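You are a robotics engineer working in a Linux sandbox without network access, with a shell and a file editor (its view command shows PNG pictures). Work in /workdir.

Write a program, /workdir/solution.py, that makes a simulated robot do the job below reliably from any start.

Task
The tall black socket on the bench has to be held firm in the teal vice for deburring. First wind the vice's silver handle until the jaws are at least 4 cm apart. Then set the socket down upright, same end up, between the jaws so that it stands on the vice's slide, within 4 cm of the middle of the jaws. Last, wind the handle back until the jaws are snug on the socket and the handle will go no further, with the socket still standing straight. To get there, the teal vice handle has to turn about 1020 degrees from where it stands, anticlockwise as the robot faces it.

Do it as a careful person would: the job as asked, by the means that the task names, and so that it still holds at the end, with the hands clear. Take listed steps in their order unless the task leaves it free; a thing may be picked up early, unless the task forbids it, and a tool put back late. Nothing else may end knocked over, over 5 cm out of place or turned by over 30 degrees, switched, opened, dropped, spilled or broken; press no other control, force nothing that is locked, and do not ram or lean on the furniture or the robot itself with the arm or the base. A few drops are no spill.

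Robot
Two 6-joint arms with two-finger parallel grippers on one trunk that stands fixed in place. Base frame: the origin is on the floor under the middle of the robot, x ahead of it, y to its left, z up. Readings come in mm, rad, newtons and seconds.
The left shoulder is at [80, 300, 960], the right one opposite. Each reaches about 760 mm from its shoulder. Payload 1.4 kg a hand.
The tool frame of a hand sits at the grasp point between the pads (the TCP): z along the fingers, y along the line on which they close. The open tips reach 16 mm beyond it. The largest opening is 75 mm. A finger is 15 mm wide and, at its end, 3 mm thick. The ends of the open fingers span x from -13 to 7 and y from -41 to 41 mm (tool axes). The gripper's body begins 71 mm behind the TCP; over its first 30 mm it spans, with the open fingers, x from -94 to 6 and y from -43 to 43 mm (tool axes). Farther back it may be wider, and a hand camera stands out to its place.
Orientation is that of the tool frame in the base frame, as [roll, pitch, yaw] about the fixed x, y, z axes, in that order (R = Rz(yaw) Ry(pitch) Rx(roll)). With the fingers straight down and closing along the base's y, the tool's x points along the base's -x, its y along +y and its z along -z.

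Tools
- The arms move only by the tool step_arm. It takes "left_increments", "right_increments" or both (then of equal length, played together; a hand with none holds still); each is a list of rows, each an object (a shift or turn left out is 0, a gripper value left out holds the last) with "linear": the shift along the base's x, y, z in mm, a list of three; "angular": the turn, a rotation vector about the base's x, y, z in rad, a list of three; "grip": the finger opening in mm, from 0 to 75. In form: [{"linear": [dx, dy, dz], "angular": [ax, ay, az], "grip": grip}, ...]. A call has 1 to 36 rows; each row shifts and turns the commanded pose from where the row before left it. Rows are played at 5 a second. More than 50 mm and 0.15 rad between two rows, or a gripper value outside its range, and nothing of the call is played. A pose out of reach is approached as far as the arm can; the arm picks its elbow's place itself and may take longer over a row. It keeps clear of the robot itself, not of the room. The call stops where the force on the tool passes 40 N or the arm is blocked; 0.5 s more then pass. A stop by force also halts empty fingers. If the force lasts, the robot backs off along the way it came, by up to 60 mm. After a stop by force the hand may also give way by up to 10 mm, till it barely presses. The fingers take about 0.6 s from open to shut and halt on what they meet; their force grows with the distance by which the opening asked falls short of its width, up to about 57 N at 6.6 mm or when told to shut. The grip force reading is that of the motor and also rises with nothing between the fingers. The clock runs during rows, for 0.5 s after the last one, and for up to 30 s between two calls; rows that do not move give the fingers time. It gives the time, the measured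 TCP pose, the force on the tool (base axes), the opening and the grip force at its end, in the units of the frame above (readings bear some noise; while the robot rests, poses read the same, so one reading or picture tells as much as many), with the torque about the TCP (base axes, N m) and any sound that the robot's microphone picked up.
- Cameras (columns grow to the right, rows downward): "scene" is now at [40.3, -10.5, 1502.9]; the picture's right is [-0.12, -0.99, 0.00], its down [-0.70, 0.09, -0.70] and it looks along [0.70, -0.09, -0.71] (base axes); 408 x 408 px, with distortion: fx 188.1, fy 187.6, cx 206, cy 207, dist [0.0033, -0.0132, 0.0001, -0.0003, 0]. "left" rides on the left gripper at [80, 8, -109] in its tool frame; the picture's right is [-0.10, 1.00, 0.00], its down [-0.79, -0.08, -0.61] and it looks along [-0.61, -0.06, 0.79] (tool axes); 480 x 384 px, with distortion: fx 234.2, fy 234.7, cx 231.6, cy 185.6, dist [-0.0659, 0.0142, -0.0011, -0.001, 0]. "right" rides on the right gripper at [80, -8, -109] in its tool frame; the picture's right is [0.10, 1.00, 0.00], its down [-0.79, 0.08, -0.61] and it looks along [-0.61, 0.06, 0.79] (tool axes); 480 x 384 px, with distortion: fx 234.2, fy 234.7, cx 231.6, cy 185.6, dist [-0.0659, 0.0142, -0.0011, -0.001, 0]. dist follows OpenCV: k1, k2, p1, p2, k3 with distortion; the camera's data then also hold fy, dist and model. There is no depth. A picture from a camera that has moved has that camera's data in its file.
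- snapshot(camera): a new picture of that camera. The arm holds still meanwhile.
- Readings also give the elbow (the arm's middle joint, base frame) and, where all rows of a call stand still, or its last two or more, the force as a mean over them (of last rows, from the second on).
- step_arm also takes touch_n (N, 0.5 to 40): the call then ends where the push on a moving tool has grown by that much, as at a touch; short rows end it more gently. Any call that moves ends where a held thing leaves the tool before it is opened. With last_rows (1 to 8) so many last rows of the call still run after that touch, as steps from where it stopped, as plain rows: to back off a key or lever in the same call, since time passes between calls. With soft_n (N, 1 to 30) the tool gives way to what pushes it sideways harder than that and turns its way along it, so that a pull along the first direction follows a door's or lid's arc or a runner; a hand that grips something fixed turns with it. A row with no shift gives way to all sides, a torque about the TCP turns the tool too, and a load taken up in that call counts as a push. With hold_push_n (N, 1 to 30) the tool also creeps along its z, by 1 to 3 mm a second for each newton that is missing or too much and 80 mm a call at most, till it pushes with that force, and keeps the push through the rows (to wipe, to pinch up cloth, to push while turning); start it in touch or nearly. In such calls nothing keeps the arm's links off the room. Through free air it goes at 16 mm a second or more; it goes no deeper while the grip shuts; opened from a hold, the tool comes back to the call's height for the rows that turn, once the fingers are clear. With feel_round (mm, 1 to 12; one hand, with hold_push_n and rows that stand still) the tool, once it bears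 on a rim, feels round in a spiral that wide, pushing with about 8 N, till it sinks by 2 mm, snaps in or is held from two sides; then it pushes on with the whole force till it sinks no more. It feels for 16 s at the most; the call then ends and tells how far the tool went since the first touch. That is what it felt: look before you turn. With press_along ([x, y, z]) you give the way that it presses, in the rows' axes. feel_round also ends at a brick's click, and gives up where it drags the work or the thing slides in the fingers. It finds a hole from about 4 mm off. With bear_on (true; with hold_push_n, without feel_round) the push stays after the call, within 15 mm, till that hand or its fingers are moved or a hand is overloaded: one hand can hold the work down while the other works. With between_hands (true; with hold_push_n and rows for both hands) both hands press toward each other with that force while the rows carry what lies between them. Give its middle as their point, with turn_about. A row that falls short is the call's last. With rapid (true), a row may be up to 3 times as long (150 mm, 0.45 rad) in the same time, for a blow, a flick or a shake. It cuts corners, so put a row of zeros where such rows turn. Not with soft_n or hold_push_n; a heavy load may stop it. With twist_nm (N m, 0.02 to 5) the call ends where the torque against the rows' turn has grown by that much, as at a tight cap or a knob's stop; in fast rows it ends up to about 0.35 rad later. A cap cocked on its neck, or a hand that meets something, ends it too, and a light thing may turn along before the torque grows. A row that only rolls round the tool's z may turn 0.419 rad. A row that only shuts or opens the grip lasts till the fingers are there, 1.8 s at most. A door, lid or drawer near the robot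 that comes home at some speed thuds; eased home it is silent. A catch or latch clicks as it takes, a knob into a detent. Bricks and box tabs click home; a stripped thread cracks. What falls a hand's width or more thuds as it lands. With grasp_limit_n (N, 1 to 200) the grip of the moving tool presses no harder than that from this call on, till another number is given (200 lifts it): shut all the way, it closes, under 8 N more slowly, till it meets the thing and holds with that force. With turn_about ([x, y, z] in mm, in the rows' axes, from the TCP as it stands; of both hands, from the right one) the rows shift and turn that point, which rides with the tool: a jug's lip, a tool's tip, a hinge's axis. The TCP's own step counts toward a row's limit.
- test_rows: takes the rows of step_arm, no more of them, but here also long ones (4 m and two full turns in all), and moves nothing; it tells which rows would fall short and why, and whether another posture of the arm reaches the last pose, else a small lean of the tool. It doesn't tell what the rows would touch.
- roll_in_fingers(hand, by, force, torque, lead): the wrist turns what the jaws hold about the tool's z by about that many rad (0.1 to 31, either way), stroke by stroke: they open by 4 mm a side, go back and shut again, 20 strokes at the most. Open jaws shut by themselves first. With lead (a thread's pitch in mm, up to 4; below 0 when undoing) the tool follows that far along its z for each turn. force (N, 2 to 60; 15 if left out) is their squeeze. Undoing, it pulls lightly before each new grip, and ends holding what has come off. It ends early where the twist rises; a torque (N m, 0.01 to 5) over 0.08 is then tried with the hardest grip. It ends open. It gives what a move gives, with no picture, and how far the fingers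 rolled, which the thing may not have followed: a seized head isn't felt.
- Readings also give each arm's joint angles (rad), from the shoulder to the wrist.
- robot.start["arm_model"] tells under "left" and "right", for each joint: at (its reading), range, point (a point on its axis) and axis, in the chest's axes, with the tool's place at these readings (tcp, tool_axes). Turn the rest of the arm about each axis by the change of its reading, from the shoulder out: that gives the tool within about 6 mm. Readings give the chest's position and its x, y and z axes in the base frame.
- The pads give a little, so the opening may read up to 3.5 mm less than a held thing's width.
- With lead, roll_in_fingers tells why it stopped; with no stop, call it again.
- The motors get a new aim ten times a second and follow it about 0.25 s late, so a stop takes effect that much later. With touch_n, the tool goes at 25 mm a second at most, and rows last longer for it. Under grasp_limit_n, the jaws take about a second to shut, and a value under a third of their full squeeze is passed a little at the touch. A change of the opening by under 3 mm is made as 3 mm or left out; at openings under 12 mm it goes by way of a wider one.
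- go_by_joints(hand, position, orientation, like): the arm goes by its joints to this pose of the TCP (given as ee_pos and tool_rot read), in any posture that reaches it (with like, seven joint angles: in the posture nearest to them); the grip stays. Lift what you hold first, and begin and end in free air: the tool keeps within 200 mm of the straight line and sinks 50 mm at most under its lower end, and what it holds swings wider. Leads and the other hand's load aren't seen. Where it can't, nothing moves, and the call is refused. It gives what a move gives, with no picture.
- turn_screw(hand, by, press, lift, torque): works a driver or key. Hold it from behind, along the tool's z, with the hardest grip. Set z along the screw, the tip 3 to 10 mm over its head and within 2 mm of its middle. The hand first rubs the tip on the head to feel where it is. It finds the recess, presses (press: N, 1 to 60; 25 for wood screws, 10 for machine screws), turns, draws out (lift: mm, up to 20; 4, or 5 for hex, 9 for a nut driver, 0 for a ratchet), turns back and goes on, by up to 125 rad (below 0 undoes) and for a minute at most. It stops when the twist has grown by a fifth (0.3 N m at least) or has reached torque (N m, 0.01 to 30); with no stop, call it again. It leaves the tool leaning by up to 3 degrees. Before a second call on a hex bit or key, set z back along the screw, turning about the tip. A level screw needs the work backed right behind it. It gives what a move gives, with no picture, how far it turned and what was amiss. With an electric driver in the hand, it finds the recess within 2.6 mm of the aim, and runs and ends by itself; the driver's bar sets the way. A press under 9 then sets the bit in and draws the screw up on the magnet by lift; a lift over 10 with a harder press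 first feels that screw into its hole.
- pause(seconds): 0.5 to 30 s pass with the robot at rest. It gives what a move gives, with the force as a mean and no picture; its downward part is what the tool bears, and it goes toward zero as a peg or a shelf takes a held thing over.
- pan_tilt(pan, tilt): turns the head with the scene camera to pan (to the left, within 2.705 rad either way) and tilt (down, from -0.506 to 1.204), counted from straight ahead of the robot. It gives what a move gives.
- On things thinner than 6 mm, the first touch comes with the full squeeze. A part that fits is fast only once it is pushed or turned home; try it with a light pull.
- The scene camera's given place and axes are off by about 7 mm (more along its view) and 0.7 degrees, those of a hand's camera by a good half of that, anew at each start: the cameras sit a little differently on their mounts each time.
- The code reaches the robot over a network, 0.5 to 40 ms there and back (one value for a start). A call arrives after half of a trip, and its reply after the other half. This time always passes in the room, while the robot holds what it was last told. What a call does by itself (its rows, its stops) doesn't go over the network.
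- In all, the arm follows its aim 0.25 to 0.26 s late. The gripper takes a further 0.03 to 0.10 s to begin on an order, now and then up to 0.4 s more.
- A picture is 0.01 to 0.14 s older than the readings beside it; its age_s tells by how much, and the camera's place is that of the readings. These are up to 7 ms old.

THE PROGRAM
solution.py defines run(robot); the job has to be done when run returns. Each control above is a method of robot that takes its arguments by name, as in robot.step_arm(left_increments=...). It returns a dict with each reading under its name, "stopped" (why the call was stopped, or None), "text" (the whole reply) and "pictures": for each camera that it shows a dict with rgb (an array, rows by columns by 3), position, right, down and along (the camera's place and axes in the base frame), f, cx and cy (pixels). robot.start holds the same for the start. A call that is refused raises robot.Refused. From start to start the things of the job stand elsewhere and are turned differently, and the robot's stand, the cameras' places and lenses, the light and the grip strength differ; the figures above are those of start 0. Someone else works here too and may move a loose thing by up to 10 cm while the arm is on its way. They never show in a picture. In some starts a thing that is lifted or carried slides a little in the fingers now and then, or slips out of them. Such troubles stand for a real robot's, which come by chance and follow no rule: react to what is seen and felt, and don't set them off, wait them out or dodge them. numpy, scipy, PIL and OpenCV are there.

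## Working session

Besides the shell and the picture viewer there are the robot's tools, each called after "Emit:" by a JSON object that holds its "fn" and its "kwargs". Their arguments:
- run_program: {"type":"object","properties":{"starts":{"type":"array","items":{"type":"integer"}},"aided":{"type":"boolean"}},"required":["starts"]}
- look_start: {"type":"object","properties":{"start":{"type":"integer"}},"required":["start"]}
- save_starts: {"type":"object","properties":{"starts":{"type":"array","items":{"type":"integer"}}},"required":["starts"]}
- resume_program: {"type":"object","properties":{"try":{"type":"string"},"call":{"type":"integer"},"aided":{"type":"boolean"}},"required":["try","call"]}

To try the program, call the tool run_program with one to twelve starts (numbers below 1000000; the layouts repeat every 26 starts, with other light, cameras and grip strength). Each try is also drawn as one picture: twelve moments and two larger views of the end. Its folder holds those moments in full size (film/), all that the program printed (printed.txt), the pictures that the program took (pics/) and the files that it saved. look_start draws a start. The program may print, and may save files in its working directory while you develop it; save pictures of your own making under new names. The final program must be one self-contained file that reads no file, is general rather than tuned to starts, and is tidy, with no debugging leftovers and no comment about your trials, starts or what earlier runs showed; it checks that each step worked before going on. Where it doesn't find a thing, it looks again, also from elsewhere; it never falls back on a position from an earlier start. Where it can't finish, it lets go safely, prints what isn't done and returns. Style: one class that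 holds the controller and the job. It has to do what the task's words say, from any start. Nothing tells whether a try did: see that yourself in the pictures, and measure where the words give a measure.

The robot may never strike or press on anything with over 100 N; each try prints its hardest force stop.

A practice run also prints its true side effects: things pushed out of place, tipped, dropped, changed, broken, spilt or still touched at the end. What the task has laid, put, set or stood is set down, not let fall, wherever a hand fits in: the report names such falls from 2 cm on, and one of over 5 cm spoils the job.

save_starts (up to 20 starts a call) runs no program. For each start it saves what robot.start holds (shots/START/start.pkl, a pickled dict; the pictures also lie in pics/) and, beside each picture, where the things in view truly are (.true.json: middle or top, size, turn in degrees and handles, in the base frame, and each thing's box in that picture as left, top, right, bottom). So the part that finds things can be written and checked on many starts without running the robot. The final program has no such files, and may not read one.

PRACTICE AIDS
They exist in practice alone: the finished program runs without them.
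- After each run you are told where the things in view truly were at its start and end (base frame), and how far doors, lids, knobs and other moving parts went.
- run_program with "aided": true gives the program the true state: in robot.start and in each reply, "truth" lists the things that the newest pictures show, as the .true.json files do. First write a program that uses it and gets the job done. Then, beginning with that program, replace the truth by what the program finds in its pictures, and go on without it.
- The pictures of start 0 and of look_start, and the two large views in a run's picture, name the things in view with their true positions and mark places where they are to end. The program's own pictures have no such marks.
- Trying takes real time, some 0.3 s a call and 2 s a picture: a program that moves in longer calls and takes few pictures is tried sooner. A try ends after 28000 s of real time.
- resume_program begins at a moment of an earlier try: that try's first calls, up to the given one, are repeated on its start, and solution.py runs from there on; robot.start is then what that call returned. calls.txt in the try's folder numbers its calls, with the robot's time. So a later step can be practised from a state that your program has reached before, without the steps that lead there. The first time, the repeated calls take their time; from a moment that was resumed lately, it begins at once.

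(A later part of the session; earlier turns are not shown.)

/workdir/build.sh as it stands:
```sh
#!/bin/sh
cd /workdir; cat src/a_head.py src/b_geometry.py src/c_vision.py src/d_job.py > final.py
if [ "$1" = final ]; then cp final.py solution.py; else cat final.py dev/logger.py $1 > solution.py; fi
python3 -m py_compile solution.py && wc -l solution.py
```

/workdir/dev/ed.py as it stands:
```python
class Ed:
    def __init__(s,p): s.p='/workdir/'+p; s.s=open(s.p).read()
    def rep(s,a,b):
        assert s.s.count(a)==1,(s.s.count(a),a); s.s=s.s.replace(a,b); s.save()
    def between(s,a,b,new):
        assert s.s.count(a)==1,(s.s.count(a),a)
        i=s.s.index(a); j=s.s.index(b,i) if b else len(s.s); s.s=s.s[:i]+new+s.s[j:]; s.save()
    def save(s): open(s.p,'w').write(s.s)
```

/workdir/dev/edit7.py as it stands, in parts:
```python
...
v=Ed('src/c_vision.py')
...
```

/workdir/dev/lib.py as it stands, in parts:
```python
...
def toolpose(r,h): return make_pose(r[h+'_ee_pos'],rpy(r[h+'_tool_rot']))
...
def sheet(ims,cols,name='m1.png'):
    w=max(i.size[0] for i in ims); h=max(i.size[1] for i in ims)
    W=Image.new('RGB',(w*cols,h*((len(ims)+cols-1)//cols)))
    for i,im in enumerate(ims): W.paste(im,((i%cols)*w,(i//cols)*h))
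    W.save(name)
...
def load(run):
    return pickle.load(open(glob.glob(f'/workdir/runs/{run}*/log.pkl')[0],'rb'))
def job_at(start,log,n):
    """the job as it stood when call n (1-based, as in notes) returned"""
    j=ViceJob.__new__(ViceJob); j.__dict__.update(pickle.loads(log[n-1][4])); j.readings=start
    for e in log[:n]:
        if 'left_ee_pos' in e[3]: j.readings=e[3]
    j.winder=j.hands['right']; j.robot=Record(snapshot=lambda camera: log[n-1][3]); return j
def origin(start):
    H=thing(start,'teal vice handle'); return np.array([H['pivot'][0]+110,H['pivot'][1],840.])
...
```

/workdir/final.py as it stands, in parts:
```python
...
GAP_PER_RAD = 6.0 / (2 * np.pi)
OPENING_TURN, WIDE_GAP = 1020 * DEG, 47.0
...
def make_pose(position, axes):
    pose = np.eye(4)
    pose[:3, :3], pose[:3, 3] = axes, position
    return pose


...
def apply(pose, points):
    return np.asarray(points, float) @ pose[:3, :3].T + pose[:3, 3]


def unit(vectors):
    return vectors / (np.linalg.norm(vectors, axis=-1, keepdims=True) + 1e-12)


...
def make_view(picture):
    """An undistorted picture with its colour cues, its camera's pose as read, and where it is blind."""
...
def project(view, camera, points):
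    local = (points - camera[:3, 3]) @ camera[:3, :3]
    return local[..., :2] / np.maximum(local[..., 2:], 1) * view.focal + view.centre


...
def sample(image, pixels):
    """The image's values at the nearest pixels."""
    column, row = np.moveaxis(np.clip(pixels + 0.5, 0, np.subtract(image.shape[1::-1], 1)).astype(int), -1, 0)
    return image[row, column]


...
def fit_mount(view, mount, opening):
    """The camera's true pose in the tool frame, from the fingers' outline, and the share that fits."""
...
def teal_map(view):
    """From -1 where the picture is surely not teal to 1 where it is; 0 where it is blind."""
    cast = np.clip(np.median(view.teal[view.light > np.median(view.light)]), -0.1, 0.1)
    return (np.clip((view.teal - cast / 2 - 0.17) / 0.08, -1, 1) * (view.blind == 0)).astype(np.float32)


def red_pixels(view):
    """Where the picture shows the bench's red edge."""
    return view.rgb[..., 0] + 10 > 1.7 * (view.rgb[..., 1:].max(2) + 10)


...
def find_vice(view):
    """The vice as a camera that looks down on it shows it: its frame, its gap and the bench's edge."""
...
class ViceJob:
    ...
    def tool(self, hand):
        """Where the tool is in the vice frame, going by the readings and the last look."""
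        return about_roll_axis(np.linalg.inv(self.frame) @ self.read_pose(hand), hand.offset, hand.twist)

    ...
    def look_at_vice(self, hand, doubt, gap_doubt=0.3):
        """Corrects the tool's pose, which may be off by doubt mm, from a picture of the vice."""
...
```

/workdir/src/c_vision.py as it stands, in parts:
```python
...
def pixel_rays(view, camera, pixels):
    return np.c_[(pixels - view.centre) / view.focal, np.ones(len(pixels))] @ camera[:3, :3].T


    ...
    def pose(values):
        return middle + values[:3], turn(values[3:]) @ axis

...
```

Emit:
{"fn": "save_starts", "kwargs": {"starts": [1100,1101,1102,1103,1104,1105,1106,1107,1108,1109,1110,1111,1112,1113,1114,1115,1116,1117,1118,1119]}}

```text
shots/1100: start.pkl, pics/000_scene.true.json, pics/000_right.true.json, pics/000_left.true.json
shots/1101: start.pkl, pics/000_scene.true.json, pics/000_right.true.json, pics/000_left.true.json
shots/1102: start.pkl, pics/000_scene.true.json, pics/000_right.true.json, pics/000_left.true.json
shots/1103: start.pkl, pics/000_scene.true.json, pics/000_right.true.json, pics/000_left.true.json
shots/1104: start.pkl, pics/000_scene.true.json, pics/000_right.true.json, pics/000_left.true.json
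shots/1105: start.pkl, pics/000_scene.true.json, pics/000_right.true.json, pics/000_left.true.json
shots/1106: start.pkl, pics/000_scene.true.json, pics/000_right.true.json, pics/000_left.true.json
shots/1107: start.pkl, pics/000_scene.true.json, pics/000_right.true.json, pics/000_left.true.json
shots/1108: start.pkl, pics/000_scene.true.json, pics/000_right.true.json, pics/000_left.true.json
shots/1109: start.pkl, pics/000_scene.true.json, pics/000_right.true.json, pics/000_left.true.json
shots/1110: start.pkl, pics/000_scene.true.json, pics/000_right.true.json, pics/000_left.true.json
shots/1111: start.pkl, pics/000_scene.true.json, pics/000_right.true.json, pics/000_left.true.json
shots/1112: start.pkl, pics/000_scene.true.json, pics/000_right.true.json, pics/000_left.true.json
shots/1113: start.pkl, pics/000_scene.true.json, pics/000_right.true.json, pics/000_left.true.json
shots/1114: start.pkl, pics/000_scene.true.json, pics/000_right.true.json, pics/000_left.true.json
shots/1115: start.pkl, pics/000_scene.true.json, pics/000_right.true.json, pics/000_left.true.json
shots/1116: start.pkl, pics/000_scene.true.json, pics/000_right.true.json, pics/000_left.true.json
shots/1117: start.pkl, pics/000_scene.true.json, pics/000_right.true.json, pics/000_left.true.json
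shots/1118: start.pkl, pics/000_scene.true.json, pics/000_right.true.json, pics/000_left.true.json
shots/1119: start.pkl, pics/000_scene.true.json, pics/000_right.true.json, pics/000_left.true.json
```

```bash
cd /workdir && cat > dev/w1.py <<'E'
exec(open('dev/lib.py').read())
import os
def starts():
    for d in sorted(glob.glob('shots/*'),key=lambda s:int(s.split('/')[1])):
        s=pickle.load(open(d+'/start.pkl','rb')); T=json.load(open(d+'/pics/000_scene.true.json'))
        T=T if isinstance(T,list) else T.get('things',T); s['truth']=T
        yield d.split('/')[1],s
    seen=set()
    for p in sorted(glob.glob('runs/*/log.pkl')):
        n=p.split('start')[1].split('/')[0]
        if int(n)>25 and n not in seen:
            seen.add(n); s=pickle.load(open(p,'rb'))[0]
            if 'truth' in s: yield n,s
if __name__=='__main__':
    if not os.path.exists('dev/starts.pkl') or 'new' in sys.argv: pickle.dump(list(starts()),open('dev/starts.pkl','wb'))
    fv=fit_vice; last=[]
    def fit_vice(*a,**k): r=fv(*a,**k); last.append(r.share); return r
    rows=[]
    for n,s in pickle.load(open('dev/starts.pkl','rb')):
        last.clear(); v=make_view(s['pictures']['scene']); f=find_vice(v); O=origin(s)
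        e=f.frame[:3,3]-O if f else np.full(3,np.nan)
        rows.append((max(last,default=0),n,e,np.degrees(np.arctan2(f.frame[1,0],f.frame[0,0])) if f else 0,f.bench_edge if f else 0))
    rows.sort(key=lambda r:r[0])
    for r in rows[:14]: print(f'{r[1]} share {r[0]:.2f} err {r[2].round(0)} yaw {r[3]:.1f} edge {r[4]:.0f}')
    E=np.array([r[2] for r in rows]); print(len(rows),'fail',np.isnan(E[:,0]).sum(),'mean',np.nanmean(E,0),'sd',np.nanstd(E,0),'max',np.nanmax(np.abs(E),0),'share med',np.median([r[0] for r in rows]))
    print('worst',[(r[1],round(r[0],2),r[2].round().tolist()) for r in sorted(rows,key=lambda r:-np.nan_to_num(np.linalg.norm(r[2])))[:6]])
E
time python3 dev/w1.py new
```

```text
1118 share 0.24 err [nan nan nan] yaw 0.0 edge 0
1011 share 0.27 err [nan nan nan] yaw 0.0 edge 0
119 share 0.30 err [nan nan nan] yaw 0.0 edge 0
1040 share 0.34 err [nan nan nan] yaw 0.0 edge 0
1037 share 0.36 err [nan nan nan] yaw 0.0 edge 0
1079 share 0.37 err [nan nan nan] yaw 0.0 edge 0
1067 share 0.69 err [nan nan nan] yaw 0.0 edge 0
1003 share 0.70 err [ 2. 18.  1.] yaw -1.1 edge -108
26 share 0.70 err [  5.  -1. -11.] yaw -0.2 edge -104
1075 share 0.71 err [ 4. -4.  7.] yaw -1.4 edge -102
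21 share 0.71 err [ 2. -3.  7.] yaw 0.2 edge -102
1010 share 0.71 err [ 4. -5. -1.] yaw 0.6 edge -109
1062 share 0.71 err [16. 12. -8.] yaw 0.6 edge -109
8 share 0.72 err [-1.  9. -1.] yaw 0.1 edge -102
174 fail 7 mean [4.22 3.14 0.02] sd [8.36 7.45 8.54] max [23.77 18.48 27.45] share med 0.7722817107269955
worst [('1020', np.float64(0.76), [17.0, 16.0, -27.0]), ('1100', np.float64(0.81), [18.0, 18.0, -5.0]), ('1028', np.float64(0.81), [24.0, -9.0, -3.0]), ('17', np.float64(0.84), [-4.0, 18.0, 17.0]), ('1106', np.float64(0.78), [18.0, 16.0, -9.0]), ('1109', np.float64(0.76), [-10.0, 12.0, 19.0])]
real	2m22.913s
user	2m56.743s
sys	0m8.465s
```

```bash
cd /workdir && cat > dev/w2.py <<'E'
exec(open('dev/lib.py').read())
S=dict(pickle.load(open('dev/starts.pkl','rb'))); ims=[]
for n in sys.argv[1:]:
    s=S[n]; v=make_view(s['pictures']['scene']); p=project(v,v.pose,origin(s)+(-20,0,90)).astype(int)
    box=(p[0]-60,p[1]-40,p[0]+100,p[1]+50)
    a=Image.fromarray(v.rgb.astype(np.uint8)).crop(box).resize((320,180),Image.BICUBIC); ImageDraw.Draw(a).text((3,3),n,fill='yellow')
    t=teal_map(v); b=Image.fromarray(np.dstack([red_pixels(v)*255,(t+1)*127,(t+1)*127]).astype(np.uint8)).crop(box).resize((320,180),Image.NEAREST)
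    ims+=[a,b]
sheet(ims,4)
E
python3 dev/w2.py 1118 1011 119 1040 1037 1079 1067 1003
```

```text
(no output)
```

View /workdir/m1.png

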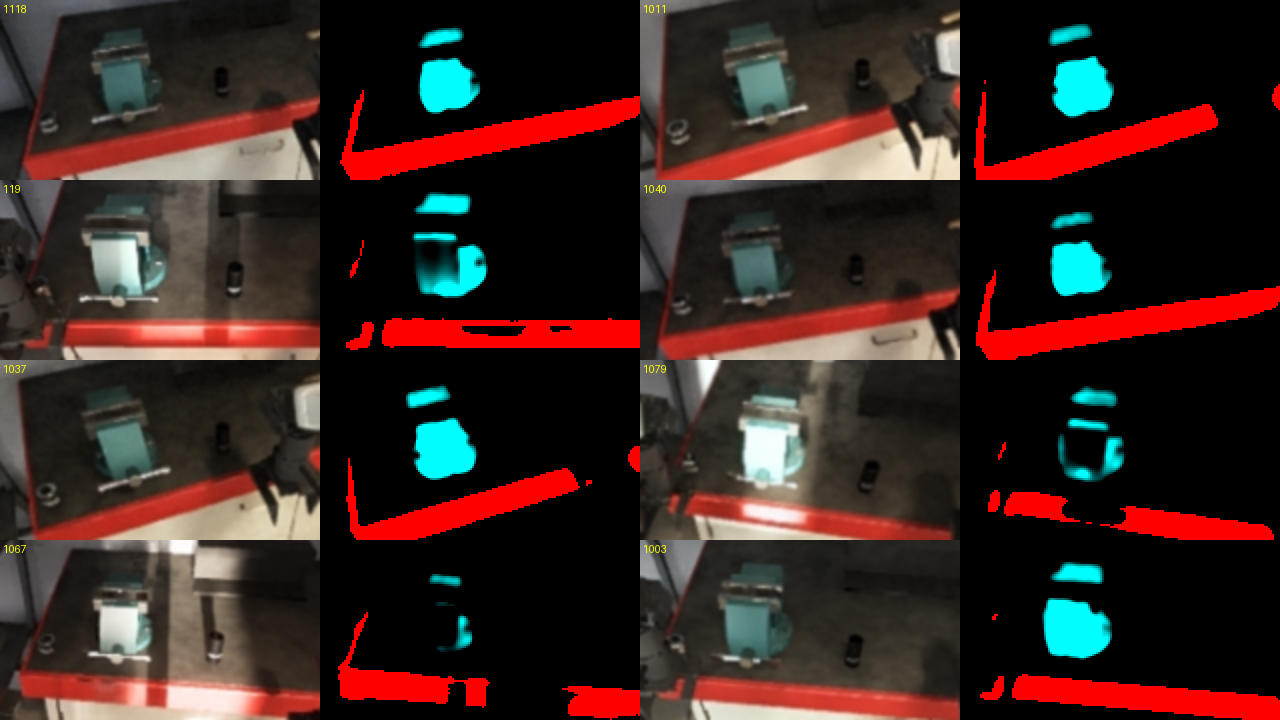

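```bash
cd /workdir && cat > dev/w3.py <<'E'
exec(open('dev/lib.py').read())
S=dict(pickle.load(open('dev/starts.pkl','rb')))
for n in '1118 1011 1040 1037 1067 1079 119'.split():
    s=S[n]; v=make_view(s['pictures']['scene']); p=project(v,v.pose,origin(s)+(-20,0,105))
    teal=(teal_map(v)>0).astype(np.uint8); c,l,st,ce=cv2.connectedComponentsWithStats(cv2.dilate(teal,np.ones((11,11))))
    o=1+np.argsort(-st[1:,4])[:3]
    q=project(v,v.pose,origin(s)+(-75,0,135)).round().astype(int)
    print(n,'vice at',p.round(),'pan',s['head pan, tilt'],[(int(st[i,4]),ce[i].round().tolist()) for i in o],'face',v.rgb[q[1],q[0]].round(),round(float(v.teal[q[1],q[0]]),2))
D=[np.linalg.norm(np.array(s['pictures']['scene']['position'])-origin(s)-(-20,0,105)) for s in S.values()]; print(np.min(D),np.max(D))
B=[]
for n,s in S.items():
    v=make_view(s['pictures']['scene']); q=project(v,v.pose,origin(s)+np.array([(-75,0,135),(-33,-160,0),(-33,-290,0)])); B.append((n,*sample(v.rgb,q).mean(1).round().tolist()))
print('face',sorted(B,key=lambda b:-b[1])[:14]); print('bench',sorted(B,key=lambda b:-max(b[2:]))[:14])
E
python3 dev/w3.py
```

```text
1118 vice at [148. 234.] pan [-0.258, 0.597] [(3829, [375.0, 120.0]), (1721, [150.0, 232.0]), (155, [14.0, 312.0])] face [ 66. 105. 104.] 0.4
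1011 vice at [151. 226.] pan [-0.368, 0.672] [(4131, [374.0, 94.0]), (1876, [150.0, 224.0])] face [108. 155. 147.] 0.31
1040 vice at [155. 192.] pan [-0.209, 0.787] [(2426, [391.0, 85.0]), (1668, [153.0, 192.0])] face [ 81. 115. 112.] 0.3
1037 vice at [150. 164.] pan [-0.372, 0.955] [(2437, [381.0, 40.0]), (1918, [149.0, 163.0])] face [ 96. 137. 130.] 0.31
1067 vice at [207. 236.] pan [0.098, 0.555] [(400, [219.0, 243.0]), (324, [210.0, 217.0])] face [232. 229. 221.] -0.02
1079 vice at [204. 159.] pan [0.168, 0.983] [(1744, [210.0, 158.0])] face [245. 255. 255.] 0.04
119 vice at [163. 155.] pan [-0.002, 0.995] [(2163, [167.0, 151.0])] face [183. 196. 186.] 0.05
804.39493409643 893.4573800691334
face [('1079', 252.0, 54.0, 50.0), ('1067', 227.0, 120.0, 97.0), ('119', 188.0, 88.0, 60.0), ('1063', 165.0, 51.0, 66.0), ('1069', 161.0, 62.0, 36.0), ('1068', 159.0, 55.0, 51.0), ('1008', 156.0, 47.0, 31.0), ('7', 155.0, 52.0, 40.0), ('1058', 155.0, 51.0, 34.0), ('1005', 154.0, 66.0, 39.0), ('1104', 153.0, 72.0, 87.0), ('1115', 153.0, 64.0, 78.0), ('1009', 151.0, 57.0, 66.0), ('1042', 150.0, 48.0, 30.0)]
bench [('1067', 227.0, 120.0, 97.0), ('119', 188.0, 88.0, 60.0), ('1104', 153.0, 72.0, 87.0), ('1115', 153.0, 64.0, 78.0), ('37', 137.0, 59.0, 73.0), ('1107', 125.0, 55.0, 70.0), ('6', 149.0, 68.0, 39.0), ('1', 123.0, 62.0, 67.0), ('1005', 154.0, 66.0, 39.0), ('1009', 151.0, 57.0, 66.0), ('1011', 137.0, 56.0, 66.0), ('1063', 165.0, 51.0, 66.0), ('1093', 129.0, 55.0, 66.0), ('1089', 130.0, 60.0, 65.0)]
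```

```bash
cd /workdir/dev && python3 - <<'E'
from ed import Ed
e=Ed('src/c_vision.py')
e.between('def teal_map(view):','def red_pixels','''def teal_map(view):
    """From -1 where the picture is surely not teal to 1 where it is; 0 where it is blind or glare hides the colour."""
    cast = np.clip(np.median(view.teal[view.light > np.median(view.light)]), -0.1, 0.1)
    least = np.clip((view.rgb[..., 1] - 200) / 40, -1, 0)
    return (np.clip((view.teal - cast / 2 - 0.17) / 0.08, least, 1) * (view.blind == 0)).astype(np.float32)


''')
e.between('''    teal = (teal_map(view) > 0).astype(np.uint8)
''','''    origin = apply(view.pose @''','''    teal = cv2.dilate((teal_map(view) > 0).astype(np.uint8), np.ones((21, 21)))
    _, _, stats, centres = cv2.connectedComponentsWithStats(teal)
    patches, fits = centres[1 + np.argsort(-stats[1:, cv2.CC_STAT_AREA])[:3]], []
    for distance, ray in product((850, 720, 1000), unit(pixel_rays(view, view.pose, patches))):
        fits.append(fit_vice(view, make_pose((-20, 0, 105) - distance * ray, view.pose[:3, :3]),
                             WIDE_GAP - OPENING_TURN * GAP_PER_RAD, vice_solids,
                             [100, 100, 100, 0.002, 0.002, 0.05, 0.3], search=24, step=1))
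        if fits[-1].share > 0.68:
            break
    fit = max(fits, key=lambda one: one.share, default=None)
    if not fit or fit.share < 0.58:
        return None
''')
E
cd ..; cat > dev/w4.py <<'E'
exec(open('dev/lib.py').read())
S=dict(pickle.load(open('dev/starts.pkl','rb')))
start,log=load('027_start119')
P=[(n,S[n]['pictures']['scene'],origin(S[n])) for n in '1118 1011 1040 1037 1067 1079 119 1104 1115'.split()]+[('119b',e[3]['pictures']['scene'],origin(start)) for e in log if e[0]=='snapshot']
fv=fit_vice; last=[]
def fit_vice(*a,**k): r=fv(*a,**k); last.append(round(float(r.share),2)); return r
for n,p,O in P:
    last.clear(); f=find_vice(make_view(p))
    print(n,last,f and ((f.frame[:3,3]-O).round(),round(float(np.degrees(np.arctan2(f.frame[1,0],f.frame[0,0]))),1),round(f.bench_edge)))
E
python3 dev/w4.py
```

```text
1118 [0.3, 0.82] (array([  5., -11.,   1.]), 0.0, -103)
1011 [0.29, 0.8] (array([-5., -0., 11.]), -0.5, -102)
1040 [0.14, 0.78] (array([ 1., 10., -2.]), 0.1, -107)
1037 [0.18, 0.8] (array([ 3., -1., -3.]), -0.1, -104)
1067 [0.75] (array([3., 1., 2.]), 0.1, -105)
1079 [0.75] (array([-10., -18.,  12.]), -0.5, -103)
119 [0.78] (array([-5., -7., 17.]), -0.1, -109)
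1104 [0.73] (array([-0.,  8., 14.]), -0.4, -105)
1115 [0.72] (array([ 0., -1., -1.]), -0.8, -102)
119b [0.71] (array([-5., -6., 13.]), -0.1, -109)
119b [0.78] (array([-6., -9., 14.]), -0.6, -106)
119b [0.3, 0.87] (array([-8., -4., 16.]), -0.1, -105)
119b [0.79] (array([-10.,  -4.,  13.]), -0.1, -107)
119b [0.81] (array([-5., -6., 16.]), -0.1, -108)
```

```bash
cd /workdir && cat > dev/w5.py <<'E'
exec(open('dev/lib.py').read())
new=teal_map
def old(view):
    cast = np.clip(np.median(view.teal[view.light > np.median(view.light)]), -0.1, 0.1)
    return (np.clip((view.teal - cast / 2 - 0.17) / 0.08, -1, 1) * (view.blind == 0)).astype(np.float32)
R=[]
for run in sys.argv[1:]:
    start,log=load(run)
    for n,(name,tag,k,r,st) in enumerate(log,1):
        if name=='snapshot' and 'look_at_vice' in tag:
            o=[]
            for teal_map in (old,new):
                j=job_at(start,log,n); h=j.hands[k['camera']]
                f=j.look_at_vice(h,12 if h.located else 25); o.append((f.share if f else 0,j.tool(h)[:3,3]))
            R.append((o[0][0],o[1][0],np.linalg.norm(o[0][1]-o[1][1])))
            if R[-1][2]>1.5 or R[-1][1]<0.68: print(run,n,tag[-50:],np.round(R[-1],2))
R=np.array(R); print(len(R),R.mean(0),R.min(0),R.max(0))
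E
export OMP_NUM_THREADS=1 OPENBLAS_NUM_THREADS=1; (python3 dev/w1.py > /tmp/w1.out &) ; python3 dev/w5.py 023_start38 023_start46 023_start21 023_start56 023_start40; sleep 45; cat /tmp/w1.out
```

```text
135 [0.82 0.82 0.  ] [0.7 0.7 0. ] [0.95 0.95 0.02]
1062 share 0.69 err [11. 11. -4.] yaw 0.6 edge -107
1020 share 0.70 err [ 13.  16. -24.] yaw 0.3 edge -111
1003 share 0.70 err [ 2. 18.  1.] yaw -1.1 edge -108
38 share 0.71 err [21.  4. -2.] yaw -0.9 edge -108
26 share 0.71 err [ 3. -1. -9.] yaw -0.2 edge -104
21 share 0.71 err [ 1. -3.  8.] yaw 0.2 edge -102
1010 share 0.71 err [ 4. -5. -1.] yaw 0.6 edge -108
8 share 0.71 err [-2.  9.  0.] yaw 0.1 edge -102
1046 share 0.72 err [-7. -8.  9.] yaw -1.1 edge -107
1075 share 0.72 err [ 4. -4.  8.] yaw -1.4 edge -102
1115 share 0.72 err [ 0. -1. -1.] yaw -0.8 edge -102
1041 share 0.72 err [  3.  -2. -11.] yaw -0.1 edge -108
24 share 0.72 err [5. 6. 3.] yaw -0.8 edge -107
29 share 0.72 err [ 1. 13. -4.] yaw -0.4 edge -106
174 fail 0 mean [3.48 2.82 0.64] sd [8.11 7.62 8.46] max [23.47 18.48 24.27] share med 0.7745872378402499
worst [('1020', np.float64(0.7), [13.0, 16.0, -24.0]), ('17', np.float64(0.84), [-4.0, 18.0, 17.0]), ('1028', np.float64(0.81), [23.0, -9.0, -3.0]), ('1106', np.float64(0.8), [18.0, 16.0, -9.0]), ('1109', np.float64(0.77), [-9.0, 12.0, 19.0]), ('1079', np.float64(0.75), [-10.0, -18.0, 12.0])]
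```

```bash
cd /workdir && ./build.sh && cat > dev/w6.py <<'E'
exec(open('dev/lib.py').read())
S=dict(pickle.load(open('dev/starts.pkl','rb'))); R={}
for n,s in S.items():
    if int(n)<100: continue
    d={}
    for c in ('scene','right','left'):
        p=s['pictures'][c]; v=make_view(p); g=p['rgb'].astype(np.float32).mean(2)
        d[c+' cast']=np.median(v.teal[v.light>np.median(v.light)])
        lap=np.abs(cv2.Laplacian(g,cv2.CV_32F)); d[c+' noise']=np.median(lap); d[c+' sharp']=np.percentile(lap,99.5)
        d[c+' mount']=fit_mount(v,np.linalg.inv(toolpose(s,c))@v.pose,s[c+'_grip_width'])[1] if c!='scene' else 0
    v=make_view(s['pictures']['scene']); O=origin(s)
    d['bench']=sample(v.rgb,project(v,v.pose,O+np.array([(-33,-160,0),(-33,-290,0),(40,-220,0)]))).mean()
    d['face']=sample(v.rgb,project(v,v.pose,O+np.array([(-75,0,135)]))).mean()
    R[n]=d
for k in d:
    if k=='scene mount': continue
    o=sorted(R,key=lambda n:R[n][k]); print(k,'low',[(n,round(float(R[n][k]),2)) for n in o[:3]],'med',round(float(R[o[60]][k]),2),'high',[(n,round(float(R[n][k]),2)) for n in o[-3:]])
E
python3 dev/w6.py
```

```text
1383 solution.py
scene cast low [('1095', -0.14), ('1001', -0.13), ('1110', -0.13)] med -0.03 high [('1090', 0.07), ('1038', 0.08), ('1050', 0.09)]
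scene noise low [('1036', 2.0), ('1041', 2.0), ('1043', 2.0)] med 3.33 high [('1021', 5.67), ('1038', 5.67), ('1070', 5.67)]
scene sharp low [('1040', 60.0), ('1084', 62.0), ('1022', 64.0)] med 99.67 high [('1049', 165.67), ('1091', 166.0), ('1009', 174.56)]
right cast low [('1034', -0.29), ('1113', -0.29), ('1057', -0.25)] med -0.18 high [('1068', -0.09), ('1062', -0.08), ('1069', -0.08)]
right noise low [('1056', 1.67), ('1098', 1.67), ('1092', 1.67)] med 2.67 high [('1000', 5.33), ('1103', 5.33), ('1066', 5.33)]
right sharp low [('1045', 24.67), ('1012', 25.33), ('1007', 28.33)] med 60.67 high [('1046', 134.8), ('1076', 143.0), ('1073', 145.8)]
right mount low [('1006', 0.61), ('1102', 0.62), ('1007', 0.65)] med 0.85 high [('1018', 0.93), ('1044', 0.93), ('1100', 0.94)]
left cast low [('1113', -0.28), ('1102', -0.25), ('1015', -0.23)] med -0.16 high [('1058', -0.06), ('1042', -0.04), ('1010', -0.02)]
left noise low [('1004', 1.67), ('1115', 1.67), ('1116', 1.67)] med 3.0 high [('1070', 5.33), ('1027', 5.67), ('1082', 5.67)]
left sharp low [('1094', 25.33), ('1013', 28.33), ('1005', 29.33)] med 61.0 high [('1073', 123.33), ('1106', 124.0), ('1071', 125.33)]
left mount low [('1040', 0.64), ('1025', 0.65), ('1054', 0.65)] med 0.82 high [('1069', 0.9), ('1093', 0.9), ('1118', 0.9)]
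bench low [('1016', 21.14), ('1102', 22.7), ('1034', 23.08)] med 34.5 high [('1104', 58.59), ('1115', 63.49), ('1067', 85.06)]
face low [('1081', 79.17), ('1022', 82.98), ('1045', 83.8)] med 117.15 high [('119', 188.15), ('1067', 227.48), ('1079', 251.54)]
```

Emit:
{"fn": "run_program", "kwargs": {"starts": [119,1067,1079,1104,1115,1016,1102,1034,1045,1113,1050,1007], "aided": true}}

```text
start 119: the program ran to its end; ended at 747 s after 353 calls; force stops 0; side effects: none; picture: runs/034_start119/film.png
truly, at the start (base frame, mm): teal vice handle middle [533.0, 170.0, 915.0], turned to 1620.0 degrees (shut 0.0, open 2880.0); impact socket middle [610.0, -50.0, 877.0], turned -90.0 degrees; socket middle [600.0, 351.0, 859.0], turned -90.0 degrees; teal vice jaw middle [622.0, 170.0, 930.0], slid to 27.0 (shut 0.0, open 48.0)
truly, at the end (base frame, mm): teal vice handle middle [514.0, 170.0, 915.0], turned to 2788.7 degrees (shut 0.0, open 2880.0); impact socket middle [610.0, -50.0, 877.0], turned -90.0 degrees; socket middle [441.0, 722.0, 949.0], turned -101.0 degrees; socket middle [600.0, 351.0, 859.0], turned -90.0 degrees; teal vice jaw middle [602.0, 170.0, 930.0], slid to 46.5 (shut 0.0, open 48.0)
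truly, parts that move: teal vice handle turns from 0 (shut) to 2880 (open) degrees: 1620 at the start, 1617.1 to 2788.7 on the way, 2788.7 at the end; teal vice jaw slides from 0 (shut) to 48 (open) mm: 27 at the start, 27 to 46.5 on the way, 46.5 at the end
Stopped because the socket could not be brought into the vice. Not done: stand the socket in the vice; tighten the vice.

start 1067: the program ran to its end; ended at 265 s after 123 calls; force stops 0; side effects: none; picture: runs/034_start1067/film.png
truly, at the start (base frame, mm): teal vice handle middle [633.0, 70.0, 915.0], turned to 1620.0 degrees (shut 0.0, open 2880.0); impact socket middle [710.0, -150.0, 877.0], turned -90.0 degrees; socket middle [700.0, 251.0, 859.0], turned -90.0 degrees; socket middle [541.0, 622.0, 949.0], turned -101.0 degrees; teal vice jaw middle [722.0, 70.0, 930.0], slid to 27.0 (shut 0.0, open 48.0)
truly, at the end (base frame, mm): teal vice handle middle [614.0, 70.0, 915.0], turned to 2789.1 degrees (shut 0.0, open 2880.0); impact socket middle [710.0, -150.0, 877.0], turned -90.0 degrees; socket middle [541.0, 622.0, 949.0], turned -101.0 degrees
truly, parts that move: teal vice handle turns from 0 (shut) to 2880 (open) degrees: 1620 at the start, 1618.1 to 2789.1 on the way, 2789.1 at the end; teal vice jaw slides from 0 (shut) to 48 (open) mm: 27 at the start, 27 to 46.5 on the way, 46.5 at the end
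Stopped because the socket has fallen over where it cannot be reached. Not done: stand the socket in the vice; tighten the vice.

start 1079: the program ran to its end; ended at 17 s after 8 calls; force stops 0; side effects: none; picture: runs/034_start1079/film.png
truly, at the start (base frame, mm): teal vice handle middle [533.0, 120.0, 915.0], turned to 1620.0 degrees (shut 0.0, open 2880.0); impact socket middle [610.0, -100.0, 877.0], turned -90.0 degrees; socket middle [600.0, 301.0, 859.0], turned -90.0 degrees; teal vice jaw middle [622.0, 120.0, 930.0], slid to 27.0 (shut 0.0, open 48.0)
truly, at the end (base frame, mm): teal vice handle middle [533.0, 120.0, 915.0], turned to 1620.0 degrees (shut 0.0, open 2880.0); impact socket middle [610.0, -100.0, 877.0], turned -90.0 degrees; socket middle [441.0, 672.0, 949.0], turned -101.0 degrees; socket middle [600.0, 301.0, 859.0], turned -90.0 degrees
truly, parts that move: teal vice handle turns from 0 (shut) to 2880 (open) degrees: 1620 at the start, 1620 to 1620 on the way, 1620 at the end; teal vice jaw slides from 0 (shut) to 48 (open) mm: 27 at the start, 27 to 27 on the way, 27 at the end
Stopped because the hand's camera does not show the vice and its handle. Not done: open the vice; stand the socket in the vice; tighten the vice.

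start 1104: the program ran to its end; ended at 395 s after 206 calls; force stops 0; side effects: none; picture: runs/034_start1104/film.png
truly, at the start (base frame, mm): teal vice handle middle [583.0, 120.0, 915.0], turned to 1620.0 degrees (shut 0.0, open 2880.0); impact socket middle [660.0, -100.0, 877.0], turned -90.0 degrees; socket middle [650.0, 301.0, 859.0], turned -90.0 degrees; teal vice jaw middle [672.0, 120.0, 930.0], slid to 27.0 (shut 0.0, open 48.0)
truly, at the end (base frame, mm): teal vice handle middle [578.0, 120.0, 915.0], turned to 1925.2 degrees (shut 0.0, open 2880.0); impact socket middle [675.0, 121.0, 974.0], turned -75.0 degrees
truly, parts that move: teal vice handle turns from 0 (shut) to 2880 (open) degrees: 1620 at the start, 1617.7 to 2789.7 on the way, 1925.2 at the end; teal vice jaw slides from 0 (shut) to 48 (open) mm: 27 at the start, 27 to 46.5 on the way, 32.1 at the end
The socket stands clamped in the vice.

start 1115: the program ran to its end; ended at 392 s after 213 calls; force stops 0; side effects: none; picture: runs/034_start1115/film.png
truly, at the start (base frame, mm): teal vice handle middle [583.0, -30.0, 915.0], turned to 1620.0 degrees (shut 0.0, open 2880.0); impact socket middle [660.0, -250.0, 877.0], turned -90.0 degrees; teal vice jaws top [680.0, -30.0, 937.0], turned -90.0 degrees; socket middle [650.0, 151.0, 859.0], turned -90.0 degrees; teal vice jaw middle [672.0, -30.0, 930.0], slid to 27.0 (shut 0.0, open 48.0)
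truly, at the end (base frame, mm): teal vice handle middle [578.0, -30.0, 915.0], turned to 1925.6 degrees (shut 0.0, open 2880.0); impact socket middle [675.0, -29.0, 974.0], turned -75.0 degrees; teal vice jaws top [680.0, -30.0, 937.0], turned -90.0 degrees; socket middle [491.0, 522.0, 949.0], turned -101.0 degrees
truly, parts that move: teal vice handle turns from 0 (shut) to 2880 (open) degrees: 1620 at the start, 1617.4 to 2789 on the way, 1925.6 at the end; teal vice jaw slides from 0 (shut) to 48 (open) mm: 27 at the start, 27 to 46.5 on the way, 32.1 at the end
The socket stands clamped in the vice.

start 1016: the program ran to its end; ended at 395 s after 217 calls; force stops 0; side effects: none; picture: runs/034_start1016/film.png
truly, at the start (base frame, mm): teal vice handle middle [533.0, 70.0, 915.0], turned to 1620.0 degrees (shut 0.0, open 2880.0); impact socket middle [610.0, -150.0, 877.0], turned -90.0 degrees; teal vice jaws top [630.0, 70.0, 937.0], turned -90.0 degrees; socket middle [600.0, 251.0, 859.0], turned -90.0 degrees; teal vice jaw middle [622.0, 70.0, 930.0], slid to 27.0 (shut 0.0, open 48.0)
truly, at the end (base frame, mm): teal vice handle middle [528.0, 70.0, 915.0], turned to 1925.0 degrees (shut 0.0, open 2880.0); impact socket middle [625.0, 70.0, 974.0], turned -75.0 degrees; teal vice jaws top [630.0, 70.0, 937.0], turned -90.0 degrees; socket middle [441.0, 622.0, 949.0], turned -101.0 degrees; socket middle [600.0, 251.0, 859.0], turned -90.0 degrees; moving half of the red hose pliers middle [447.0, 766.0, 936.0], turned to 0.0 degrees (shut 0.0, open 30.0); hose pliers middle [463.0, 758.0, 936.0], turned -85.0 degrees
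truly, parts that move: teal vice handle turns from 0 (shut) to 2880 (open) degrees: 1620 at the start, 1617.6 to 2791.7 on the way, 1925 at the end; teal vice jaw slides from 0 (shut) to 48 (open) mm: 27 at the start, 27 to 46.5 on the way, 32.1 at the end; moving half of the red hose pliers turns from 0 (shut) to 30 (open) degrees: 0 at the start, 0 to 0 on the way, 0 at the end
The socket stands clamped in the vice.

start 1102: the program ran to its end; ended at 378 s after 199 calls; force stops 0; side effects: none; picture: runs/034_start1102/film.png
truly, at the start (base frame, mm): teal vice handle middle [583.0, 70.0, 915.0], turned to 1620.0 degrees (shut 0.0, open 2880.0); impact socket middle [660.0, -150.0, 877.0], turned -90.0 degrees; teal vice jaws top [680.0, 70.0, 937.0], turned -90.0 degrees; socket middle [650.0, 251.0, 859.0], turned -90.0 degrees; teal vice jaw middle [672.0, 70.0, 930.0], slid to 27.0 (shut 0.0, open 48.0)
truly, at the end (base frame, mm): teal vice handle middle [578.0, 70.0, 915.0], turned to 1925.3 degrees (shut 0.0, open 2880.0); impact socket middle [675.0, 69.0, 974.0], turned -75.0 degrees; teal vice jaws top [680.0, 70.0, 937.0], turned -90.0 degrees
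truly, parts that move: teal vice handle turns from 0 (shut) to 2880 (open) degrees: 1620 at the start, 1617.5 to 2791.7 on the way, 1925.3 at the end; teal vice jaw slides from 0 (shut) to 48 (open) mm: 27 at the start, 27 to 46.5 on the way, 32.1 at the end
The socket stands clamped in the vice.

start 1034: the program ran to its end; ended at 381 s after 201 calls; force stops 0; side effects: none; picture: runs/034_start1034/film.png
truly, at the start (base frame, mm): teal vice handle middle [533.0, 70.0, 915.0], turned to 1620.0 degrees (shut 0.0, open 2880.0); impact socket middle [610.0, -150.0, 877.0], turned -90.0 degrees; socket middle [600.0, 251.0, 859.0], turned -90.0 degrees; teal vice jaw middle [622.0, 70.0, 930.0], slid to 27.0 (shut 0.0, open 48.0)
truly, at the end (base frame, mm): teal vice handle middle [528.0, 70.0, 915.0], turned to 1925.9 degrees (shut 0.0, open 2880.0); impact socket middle [625.0, 70.0, 974.0], turned -75.0 degrees; socket middle [600.0, 251.0, 859.0], turned -90.0 degrees
truly, parts that move: teal vice handle turns from 0 (shut) to 2880 (open) degrees: 1620 at the start, 1616.1 to 2790.1 on the way, 1925.9 at the end; teal vice jaw slides from 0 (shut) to 48 (open) mm: 27 at the start, 26.9 to 46.5 on the way, 32.1 at the end
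The socket stands clamped in the vice.

start 1045: the program ran to its end; ended at 402 s after 210 calls; force stops 0; side effects: none; picture: runs/034_start1045/film.png
truly, at the start (base frame, mm): teal vice handle middle [533.0, 170.0, 915.0], turned to 1620.0 degrees (shut 0.0, open 2880.0); impact socket middle [610.0, -50.0, 877.0], turned -90.0 degrees; socket middle [600.0, 351.0, 859.0], turned -90.0 degrees; teal vice jaw middle [622.0, 170.0, 930.0], slid to 27.0 (shut 0.0, open 48.0); socket middle [441.0, 722.0, 949.0], turned -101.0 degrees
truly, at the end (base frame, mm): teal vice handle middle [528.0, 170.0, 915.0], turned to 1925.8 degrees (shut 0.0, open 2880.0); impact socket middle [625.0, 168.0, 974.0], turned -75.0 degrees; socket middle [600.0, 351.0, 859.0], turned -90.0 degrees
truly, parts that move: teal vice handle turns from 0 (shut) to 2880 (open) degrees: 1620 at the start, 1617.7 to 2790.5 on the way, 1925.8 at the end; teal vice jaw slides from 0 (shut) to 48 (open) mm: 27 at the start, 27 to 46.5 on the way, 32.1 at the end
The socket stands clamped in the vice.

start 1113: the program ran to its end; ended at 436 s after 227 calls; force stops 0; side effects: none; picture: runs/034_start1113/film.png
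truly, at the start (base frame, mm): teal vice handle middle [633.0, 70.0, 915.0], turned to 1620.0 degrees (shut 0.0, open 2880.0); impact socket middle [710.0, -150.0, 877.0], turned -90.0 degrees; socket middle [700.0, 251.0, 859.0], turned -90.0 degrees; teal vice jaw middle [722.0, 70.0, 930.0], slid to 27.0 (shut 0.0, open 48.0)
truly, at the end (base frame, mm): teal vice handle middle [628.0, 70.0, 915.0], turned to 1925.9 degrees (shut 0.0, open 2880.0); impact socket middle [725.0, 70.0, 974.0], turned -75.0 degrees; socket middle [541.0, 622.0, 949.0], turned -101.0 degrees
truly, parts that move: teal vice handle turns from 0 (shut) to 2880 (open) degrees: 1620 at the start, 1617 to 2790.9 on the way, 1925.9 at the end; teal vice jaw slides from 0 (shut) to 48 (open) mm: 27 at the start, 27 to 46.5 on the way, 32.1 at the end
The socket stands clamped in the vice.

start 1050: the program ran to its end; ended at 384 s after 202 calls; force stops 0; side effects: none; picture: runs/034_start1050/film.png
truly, at the start (base frame, mm): teal vice handle middle [583.0, 70.0, 915.0], turned to 1620.0 degrees (shut 0.0, open 2880.0); impact socket middle [660.0, -150.0, 877.0], turned -90.0 degrees; socket middle [650.0, 251.0, 859.0], turned -90.0 degrees; teal vice jaw middle [672.0, 70.0, 930.0], slid to 27.0 (shut 0.0, open 48.0)
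truly, at the end (base frame, mm): teal vice handle middle [578.0, 70.0, 915.0], turned to 1926.0 degrees (shut 0.0, open 2880.0); impact socket middle [675.0, 71.0, 974.0], turned -75.0 degrees; socket middle [491.0, 622.0, 949.0], turned -101.0 degrees
truly, parts that move: teal vice handle turns from 0 (shut) to 2880 (open) degrees: 1620 at the start, 1617.8 to 2791 on the way, 1926 at the end; teal vice jaw slides from 0 (shut) to 48 (open) mm: 27 at the start, 27 to 46.5 on the way, 32.1 at the end
The socket stands clamped in the vice.

start 1007: the program ran to its end; ended at 389 s after 209 calls; force stops 0; side effects: none; picture: runs/034_start1007/film.png
truly, at the start (base frame, mm): teal vice handle middle [583.0, 70.0, 915.0], turned to 1620.0 degrees (shut 0.0, open 2880.0); impact socket middle [660.0, -150.0, 877.0], turned -90.0 degrees; socket middle [650.0, 251.0, 859.0], turned -90.0 degrees; teal vice jaw middle [672.0, 70.0, 930.0], slid to 27.0 (shut 0.0, open 48.0)
truly, at the end (base frame, mm): teal vice handle middle [578.0, 70.0, 915.0], turned to 1925.8 degrees (shut 0.0, open 2880.0); impact socket middle [675.0, 66.0, 974.0], turned -75.0 degrees; socket middle [491.0, 622.0, 949.0], turned -101.0 degrees
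truly, parts that move: teal vice handle turns from 0 (shut) to 2880 (open) degrees: 1620 at the start, 1618.6 to 2790.7 on the way, 1925.8 at the end; teal vice jaw slides from 0 (shut) to 48 (open) mm: 27 at the start, 27 to 46.5 on the way, 32.1 at the end
The socket stands clamped in the vice.
```

```bash
cd /workdir && cut -c1-130 runs/034_start1079/notes.txt | grep -v "park"; echo; grep -n "" runs/034_start1067/notes.txt | awk '{print}' | sed -n '/find_socket/,$p' | cut -d: -f2- | sed -E "s/miss\[[^]]*\]\[[^]]*\] //" | grep -v park | cut -c1-135 | head -50; echo; sed -n '/find_socket/,$p' runs/034_start119/notes.txt | sed -E "s/miss\[[^]]*\]\[[^]]*\] //" | grep -v park | cut -c1-135 | head -14
```

```text
  0      fit_mount [-3.6  2.5 -4.3] 0.83
  0      fit_mount [ 0.7 -0.3 -2.1] 0.90
  0      fit_vice share 0.75 d[ 44.8  -6.3 -34.4][-0.  -0.   0.7] gap 30.0>30.0
  2 overview/move r t8 at[-228.1 -130.8  121.3] miss[ 1.9 -0.8 -3.7][0.2 0.2 0. ] el2.26 w75.0 S[ -33. -220.   37.] t0 H1620
  3 overview/look_at_jaws/look_at_vice/hand_view snapshot {'camera': 'right'}  S[ -33. -220.   37.] t0 H1620
  3      fit_vice share 0.68 d[-11.2 -10.6  18. ][-2.  -0.  -0.7] gap 30.0>30.4
  3      fit_vice share 0.70 d[-10.8 -11.   17.3][-2.1 -0.2 -0.7] gap 30.0>29.9
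  3      fit_vice share 0.68 d[-11.2 -10.6  18. ][-2.  -0.  -0.7] gap 30.0>30.4
  3      fit_bar 88 0.72
  4 overview/move r t10 at[-230.3 -168.8  151.9] miss[-0.3  1.3  1.9][ 0.1 -0.4  0.2] el2.32 w75.0 S[ -33. -220.   37.] t0 H1620
  5 overview/look_at_jaws/look_at_vice/hand_view snapshot {'camera': 'right'}  S[ -33. -220.   37.] t0 H1620
  5      fit_vice share 0.71 d[-3.2  0.3 -1.6][ 0.1 -0.5  0.1] gap 29.9>30.3
  5      fit_vice share 0.70 d[-3.2  0.3 -1.6][ 0.1 -0.5  0.1] gap 29.9>30.2
  5      fit_vice share 0.71 d[-3.2  0.3 -1.6][ 0.1 -0.5  0.1] gap 29.9>30.3
  5      fit_bar -88 0.75
  6 overview/move r t12 at[-230.6  -91.6  162.8] miss[-0.6 -1.6 -2.2][-0.2  0.2 -0.2] el1.97 w75.0 S[ -33. -220.   37.] t0 H1620
  7 overview/look_at_jaws/look_at_vice/hand_view snapshot {'camera': 'right'}  S[ -33. -220.   37.] t0 H1620
  7      fit_vice share 0.65 d[ 5.9 -3.6  0.3][-0.   0.6  0.3] gap 30.1>29.5
  7      fit_vice share 0.65 d[ 5.7 -3.7  0. ][-0.   0.6  0.3] gap 30.1>29.6
  7      fit_vice share 0.65 d[ 5.9 -3.6  0.3][-0.   0.6  0.3] gap 30.1>29.5
  7      fit_bar -88 0.71

 85 load_vice/find_socket/scene_view snapshot {'camera': 'scene'}  S[ -33. -220.   37.] t0 H2789
 85      find_socket [  32.1 -224.    17.4] yaw 0 up 0 m0.67 s0.00
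 86 load_vice/examine/overview/move r t179 at[-229.3 -129.1  124.8] el2.05 w74.5 S[ -33. -220.   37.] t0 H2789
 87 load_vice/examine/overview/look_at_jaws/look_at_vice/hand_view snapshot {'camera': 'right'}  S[ -33. -220.   37.] t0 H2789
 87      fit_vice share 0.76 d[-0.4 -1.3  1.1][-0.1 -0.  -0.2] gap 48.0>49.3
 87      fit_bar -1261 0.85
 88 load_vice/examine/look_from/move r t182 at[-110.1 -234.8  116.6] el0.57 w74.5 S[ -33. -220.   37.] t0 H2789
 89 load_vice/examine/look_from/socket_view/hand_view snapshot {'camera': 'right'}  S[ -33. -220.   37.] t0 H2789
 90 load_vice/examine/look_from/move r t184 at[-227.3 -237.3  117.6] el1.56 w74.5 S[ -33. -220.   37.] t0 H2789
 90      trace_socket [  14.7 -214.5   26.3] yaw 0 up 90 m0.80 s0.00
 90      top_sign -1.00
 90      trace_socket [  17.  -214.    18.3] yaw 12 up 0 m0.77 s0.00
 90      top_sign 1.00
 91 load_vice/examine/look_from/move r t187 at[-123.3 -295.6  116.2] el0.83 w74.5 S[ -33. -220.   37.] t0 H2789
 92 load_vice/examine/look_from/socket_view/hand_view snapshot {'camera': 'right'}  S[ -33. -220.   37.] t0 H2789
 93 load_vice/examine/look_from/move r t189 at[-227.1 -297.3  116.3] el1.60 w74.5 S[ -33. -220.   37.] t0 H2789
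 93      trace_socket [  12.7 -191.9   29.7] yaw 0 up 90 m0.83 s0.00
 93      top_sign 0.00
 93      trace_socket [   6.2 -192.    24.8] yaw 38 up 0 m0.89 s0.00
 93      top_sign 1.00
 93      examine [  12.7 -191.9   29.7] yaw 0 up 90 m0.00 s0.00 expected [0. 0. 1.]
 93      plan right 18 [ -64.9 -140.    37.5]
 94 load_vice/fetch/overview/move r t194 at[-230.3 -130.7  125.7] el2.05 w74.5 S[ -33. -220.   37.] t0 H2789
 95 load_vice/fetch/overview/look_at_jaws/look_at_vice/hand_view snapshot {'camera': 'right'}  S[ -33. -220.   37.] t0 H2789
 95      fit_vice share 0.77 d[0.2 0.  0.2][0.1 0.  0.1] gap 48.1>49.2
 95      fit_bar -1262 0.85
 95      plan right 18 [ -64.9 -140.    37.5]
 96 load_vice/fetch/pick/move r t200 at[ -73.6 -214.6   92.7] el1.61 w74.5 S[ -33. -220.   37.] t0 H2789
 97 load_vice/fetch/pick/socket_view/hand_view snapshot {'camera': 'right'}  S[ -33. -220.   37.] t0 H2789
 97      locate_socket None
100 load_vice/find_socket/scene_view snapshot {'camera': 'scene'}  S[ -33. -220.   37.] t0 H2789
100      find_socket [  32.1 -224.    17.4] yaw 0 up 0 m0.66 s0.00
101 load_vice/examine/overview/move r t212 at[-231.  -131.6  124.6] el2.05 w74.5 S[ -33. -220.   37.] t0 H2789
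102 load_vice/examine/overview/look_at_jaws/look_at_vice/hand_view snapshot {'camera': 'right'}  S[ -33. -220.   37.] t0 H2789
102      fit_vice share 0.76 d[ 1.4 -0.4 -0.5][-0.1 -0.  -0.2] gap 48.2>48.5
102      fit_bar -1262 0.86
103 load_vice/examine/look_from/move r t215 at[-110.2 -235.8  116.1] el0.61 w74.5 S[ -33. -220.   37.] t0 H2789
104 load_vice/examine/look_from/socket_view/hand_view snapshot {'camera': 'right'}  S[ -33. -220.   37.] t0 H2789
105 load_vice/examine/look_from/move r t217 at[-227.7 -236.9  115.5] el1.57 w74.5 S[ -33. -220.   37.] t0 H2789
105      trace_socket [  13.6 -215.    27. ] yaw 0 up 90 m0.76 s0.00
105      top_sign -0.98
105      trace_socket [  22.  -212.7   29.1] yaw 17 up 0 m0.76 s0.00
105      top_sign 1.64
106 load_vice/examine/look_from/move r t220 at[-123.2 -295.9  116. ] el0.83 w74.5 S[ -33. -220.   37.] t0 H2789
107 load_vice/examine/look_from/socket_view/hand_view snapshot {'camera': 'right'}  S[ -33. -220.   37.] t0 H2789
108 load_vice/examine/look_from/move r t222 at[-228.7 -297.2  116.9] el1.61 w74.5 S[ -33. -220.   37.] t0 H2789
108      trace_socket [  10.4 -196.3   31.2] yaw 0 up 90 m0.71 s0.00
108      top_sign 0.11
108      trace_socket [  12.  -189.    22.1] yaw 33 up 0 m0.84 s0.00
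108      top_sign 1.00

 85 load_vice/find_socket/scene_view snapshot {'camera': 'scene'}  S[ -33. -220.   37.] t0 H2789
 85      find_socket [ -32.3 -220.    37.5] yaw 0 up 90 m0.98 s0.00
 85      plan left 24 None
 86 load_vice/fetch/overview/move l t180 at[-229.9  131.5  122.3] el2.52 w75.0 S[ -33. -220.   37.] t0 H2789
 87 load_vice/fetch/overview/look_at_jaws/look_at_vice/hand_view snapshot {'camera': 'left'}  S[ -33. -220.   37.] t0 H2789
 87      fit_vice share 0.72 d[ -7.7 -10.7  15.6][-3.2  2.   0.9] gap 50.9>49.8
 87      fit_vice share 0.47 d[-28.2   8.5   4.8][-2.9  0.7 -0.7] gap 50.9>50.9
 87      fit_vice share 0.72 d[ -7.7 -10.7  15.6][-3.2  2.   0.9] gap 50.9>49.8
 87      fit_bar -1260 0.78
 87      plan left 24 None
 88 load_vice/fetch/pick/move l t185 at[-107.6 -172.7   93.1] el1.83 w75.0 S[ -33. -220.   37.] t0 H2789
 89 load_vice/fetch/pick/socket_view/hand_view snapshot {'camera': 'left'}  S[ -33. -220.   37.] t0 H2789
 89      locate_socket None
 92 load_vice/find_socket/scene_view snapshot {'camera': 'scene'}  S[ -33. -220.   37.] t0 H2789
```

```bash
cd /workdir && cat > dev/w7.py <<'E'
exec(open('dev/lib.py').read())
ims=[]
for a in sys.argv[1:]:
    run,n=a.split(':'); start,log=load(run); n=int(n); c=log[n-1][2]['camera']
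    im=Image.fromarray(make_view(log[n-1][3]['pictures'][c]).rgb.astype(np.uint8))
    if c=='scene':
        v=make_view(log[n-1][3]['pictures'][c]); p=project(v,v.pose,origin(start)+(-33,-150,40)).astype(int); im=im.crop((p[0]-70,p[1]-45,p[0]+70,p[1]+45)).resize((420,270),Image.BICUBIC)
    else: im=im.rotate(180).crop((30,114,450,384))
    ImageDraw.Draw(im).text((3,3),a,fill='yellow'); ims.append(im)
sheet(ims,3)
E
for r in 1079 1067 119; do echo $r $(grep snapshot runs/034_start$r/notes.txt | awk '{print $1}' | head -24); done
```

```text
1079 3 5 7
1067 3 6 17 28 39 50 61 72 83 85 87 89 92 95 97 100 102 104 107 110 111 114 116 118
119 3 6 17 28 39 50 61 72 83 85 87 89 92 94 96 99 103 105 107 110 112 114 117 121
```

```bash
cd /workdir && python3 dev/w7.py 034_start1079:3 034_start1079:5 034_start1079:7 034_start1067:85 034_start1067:89 034_start1067:92 034_start1067:97 034_start119:87 034_start119:89
```

```text
(no output)
```

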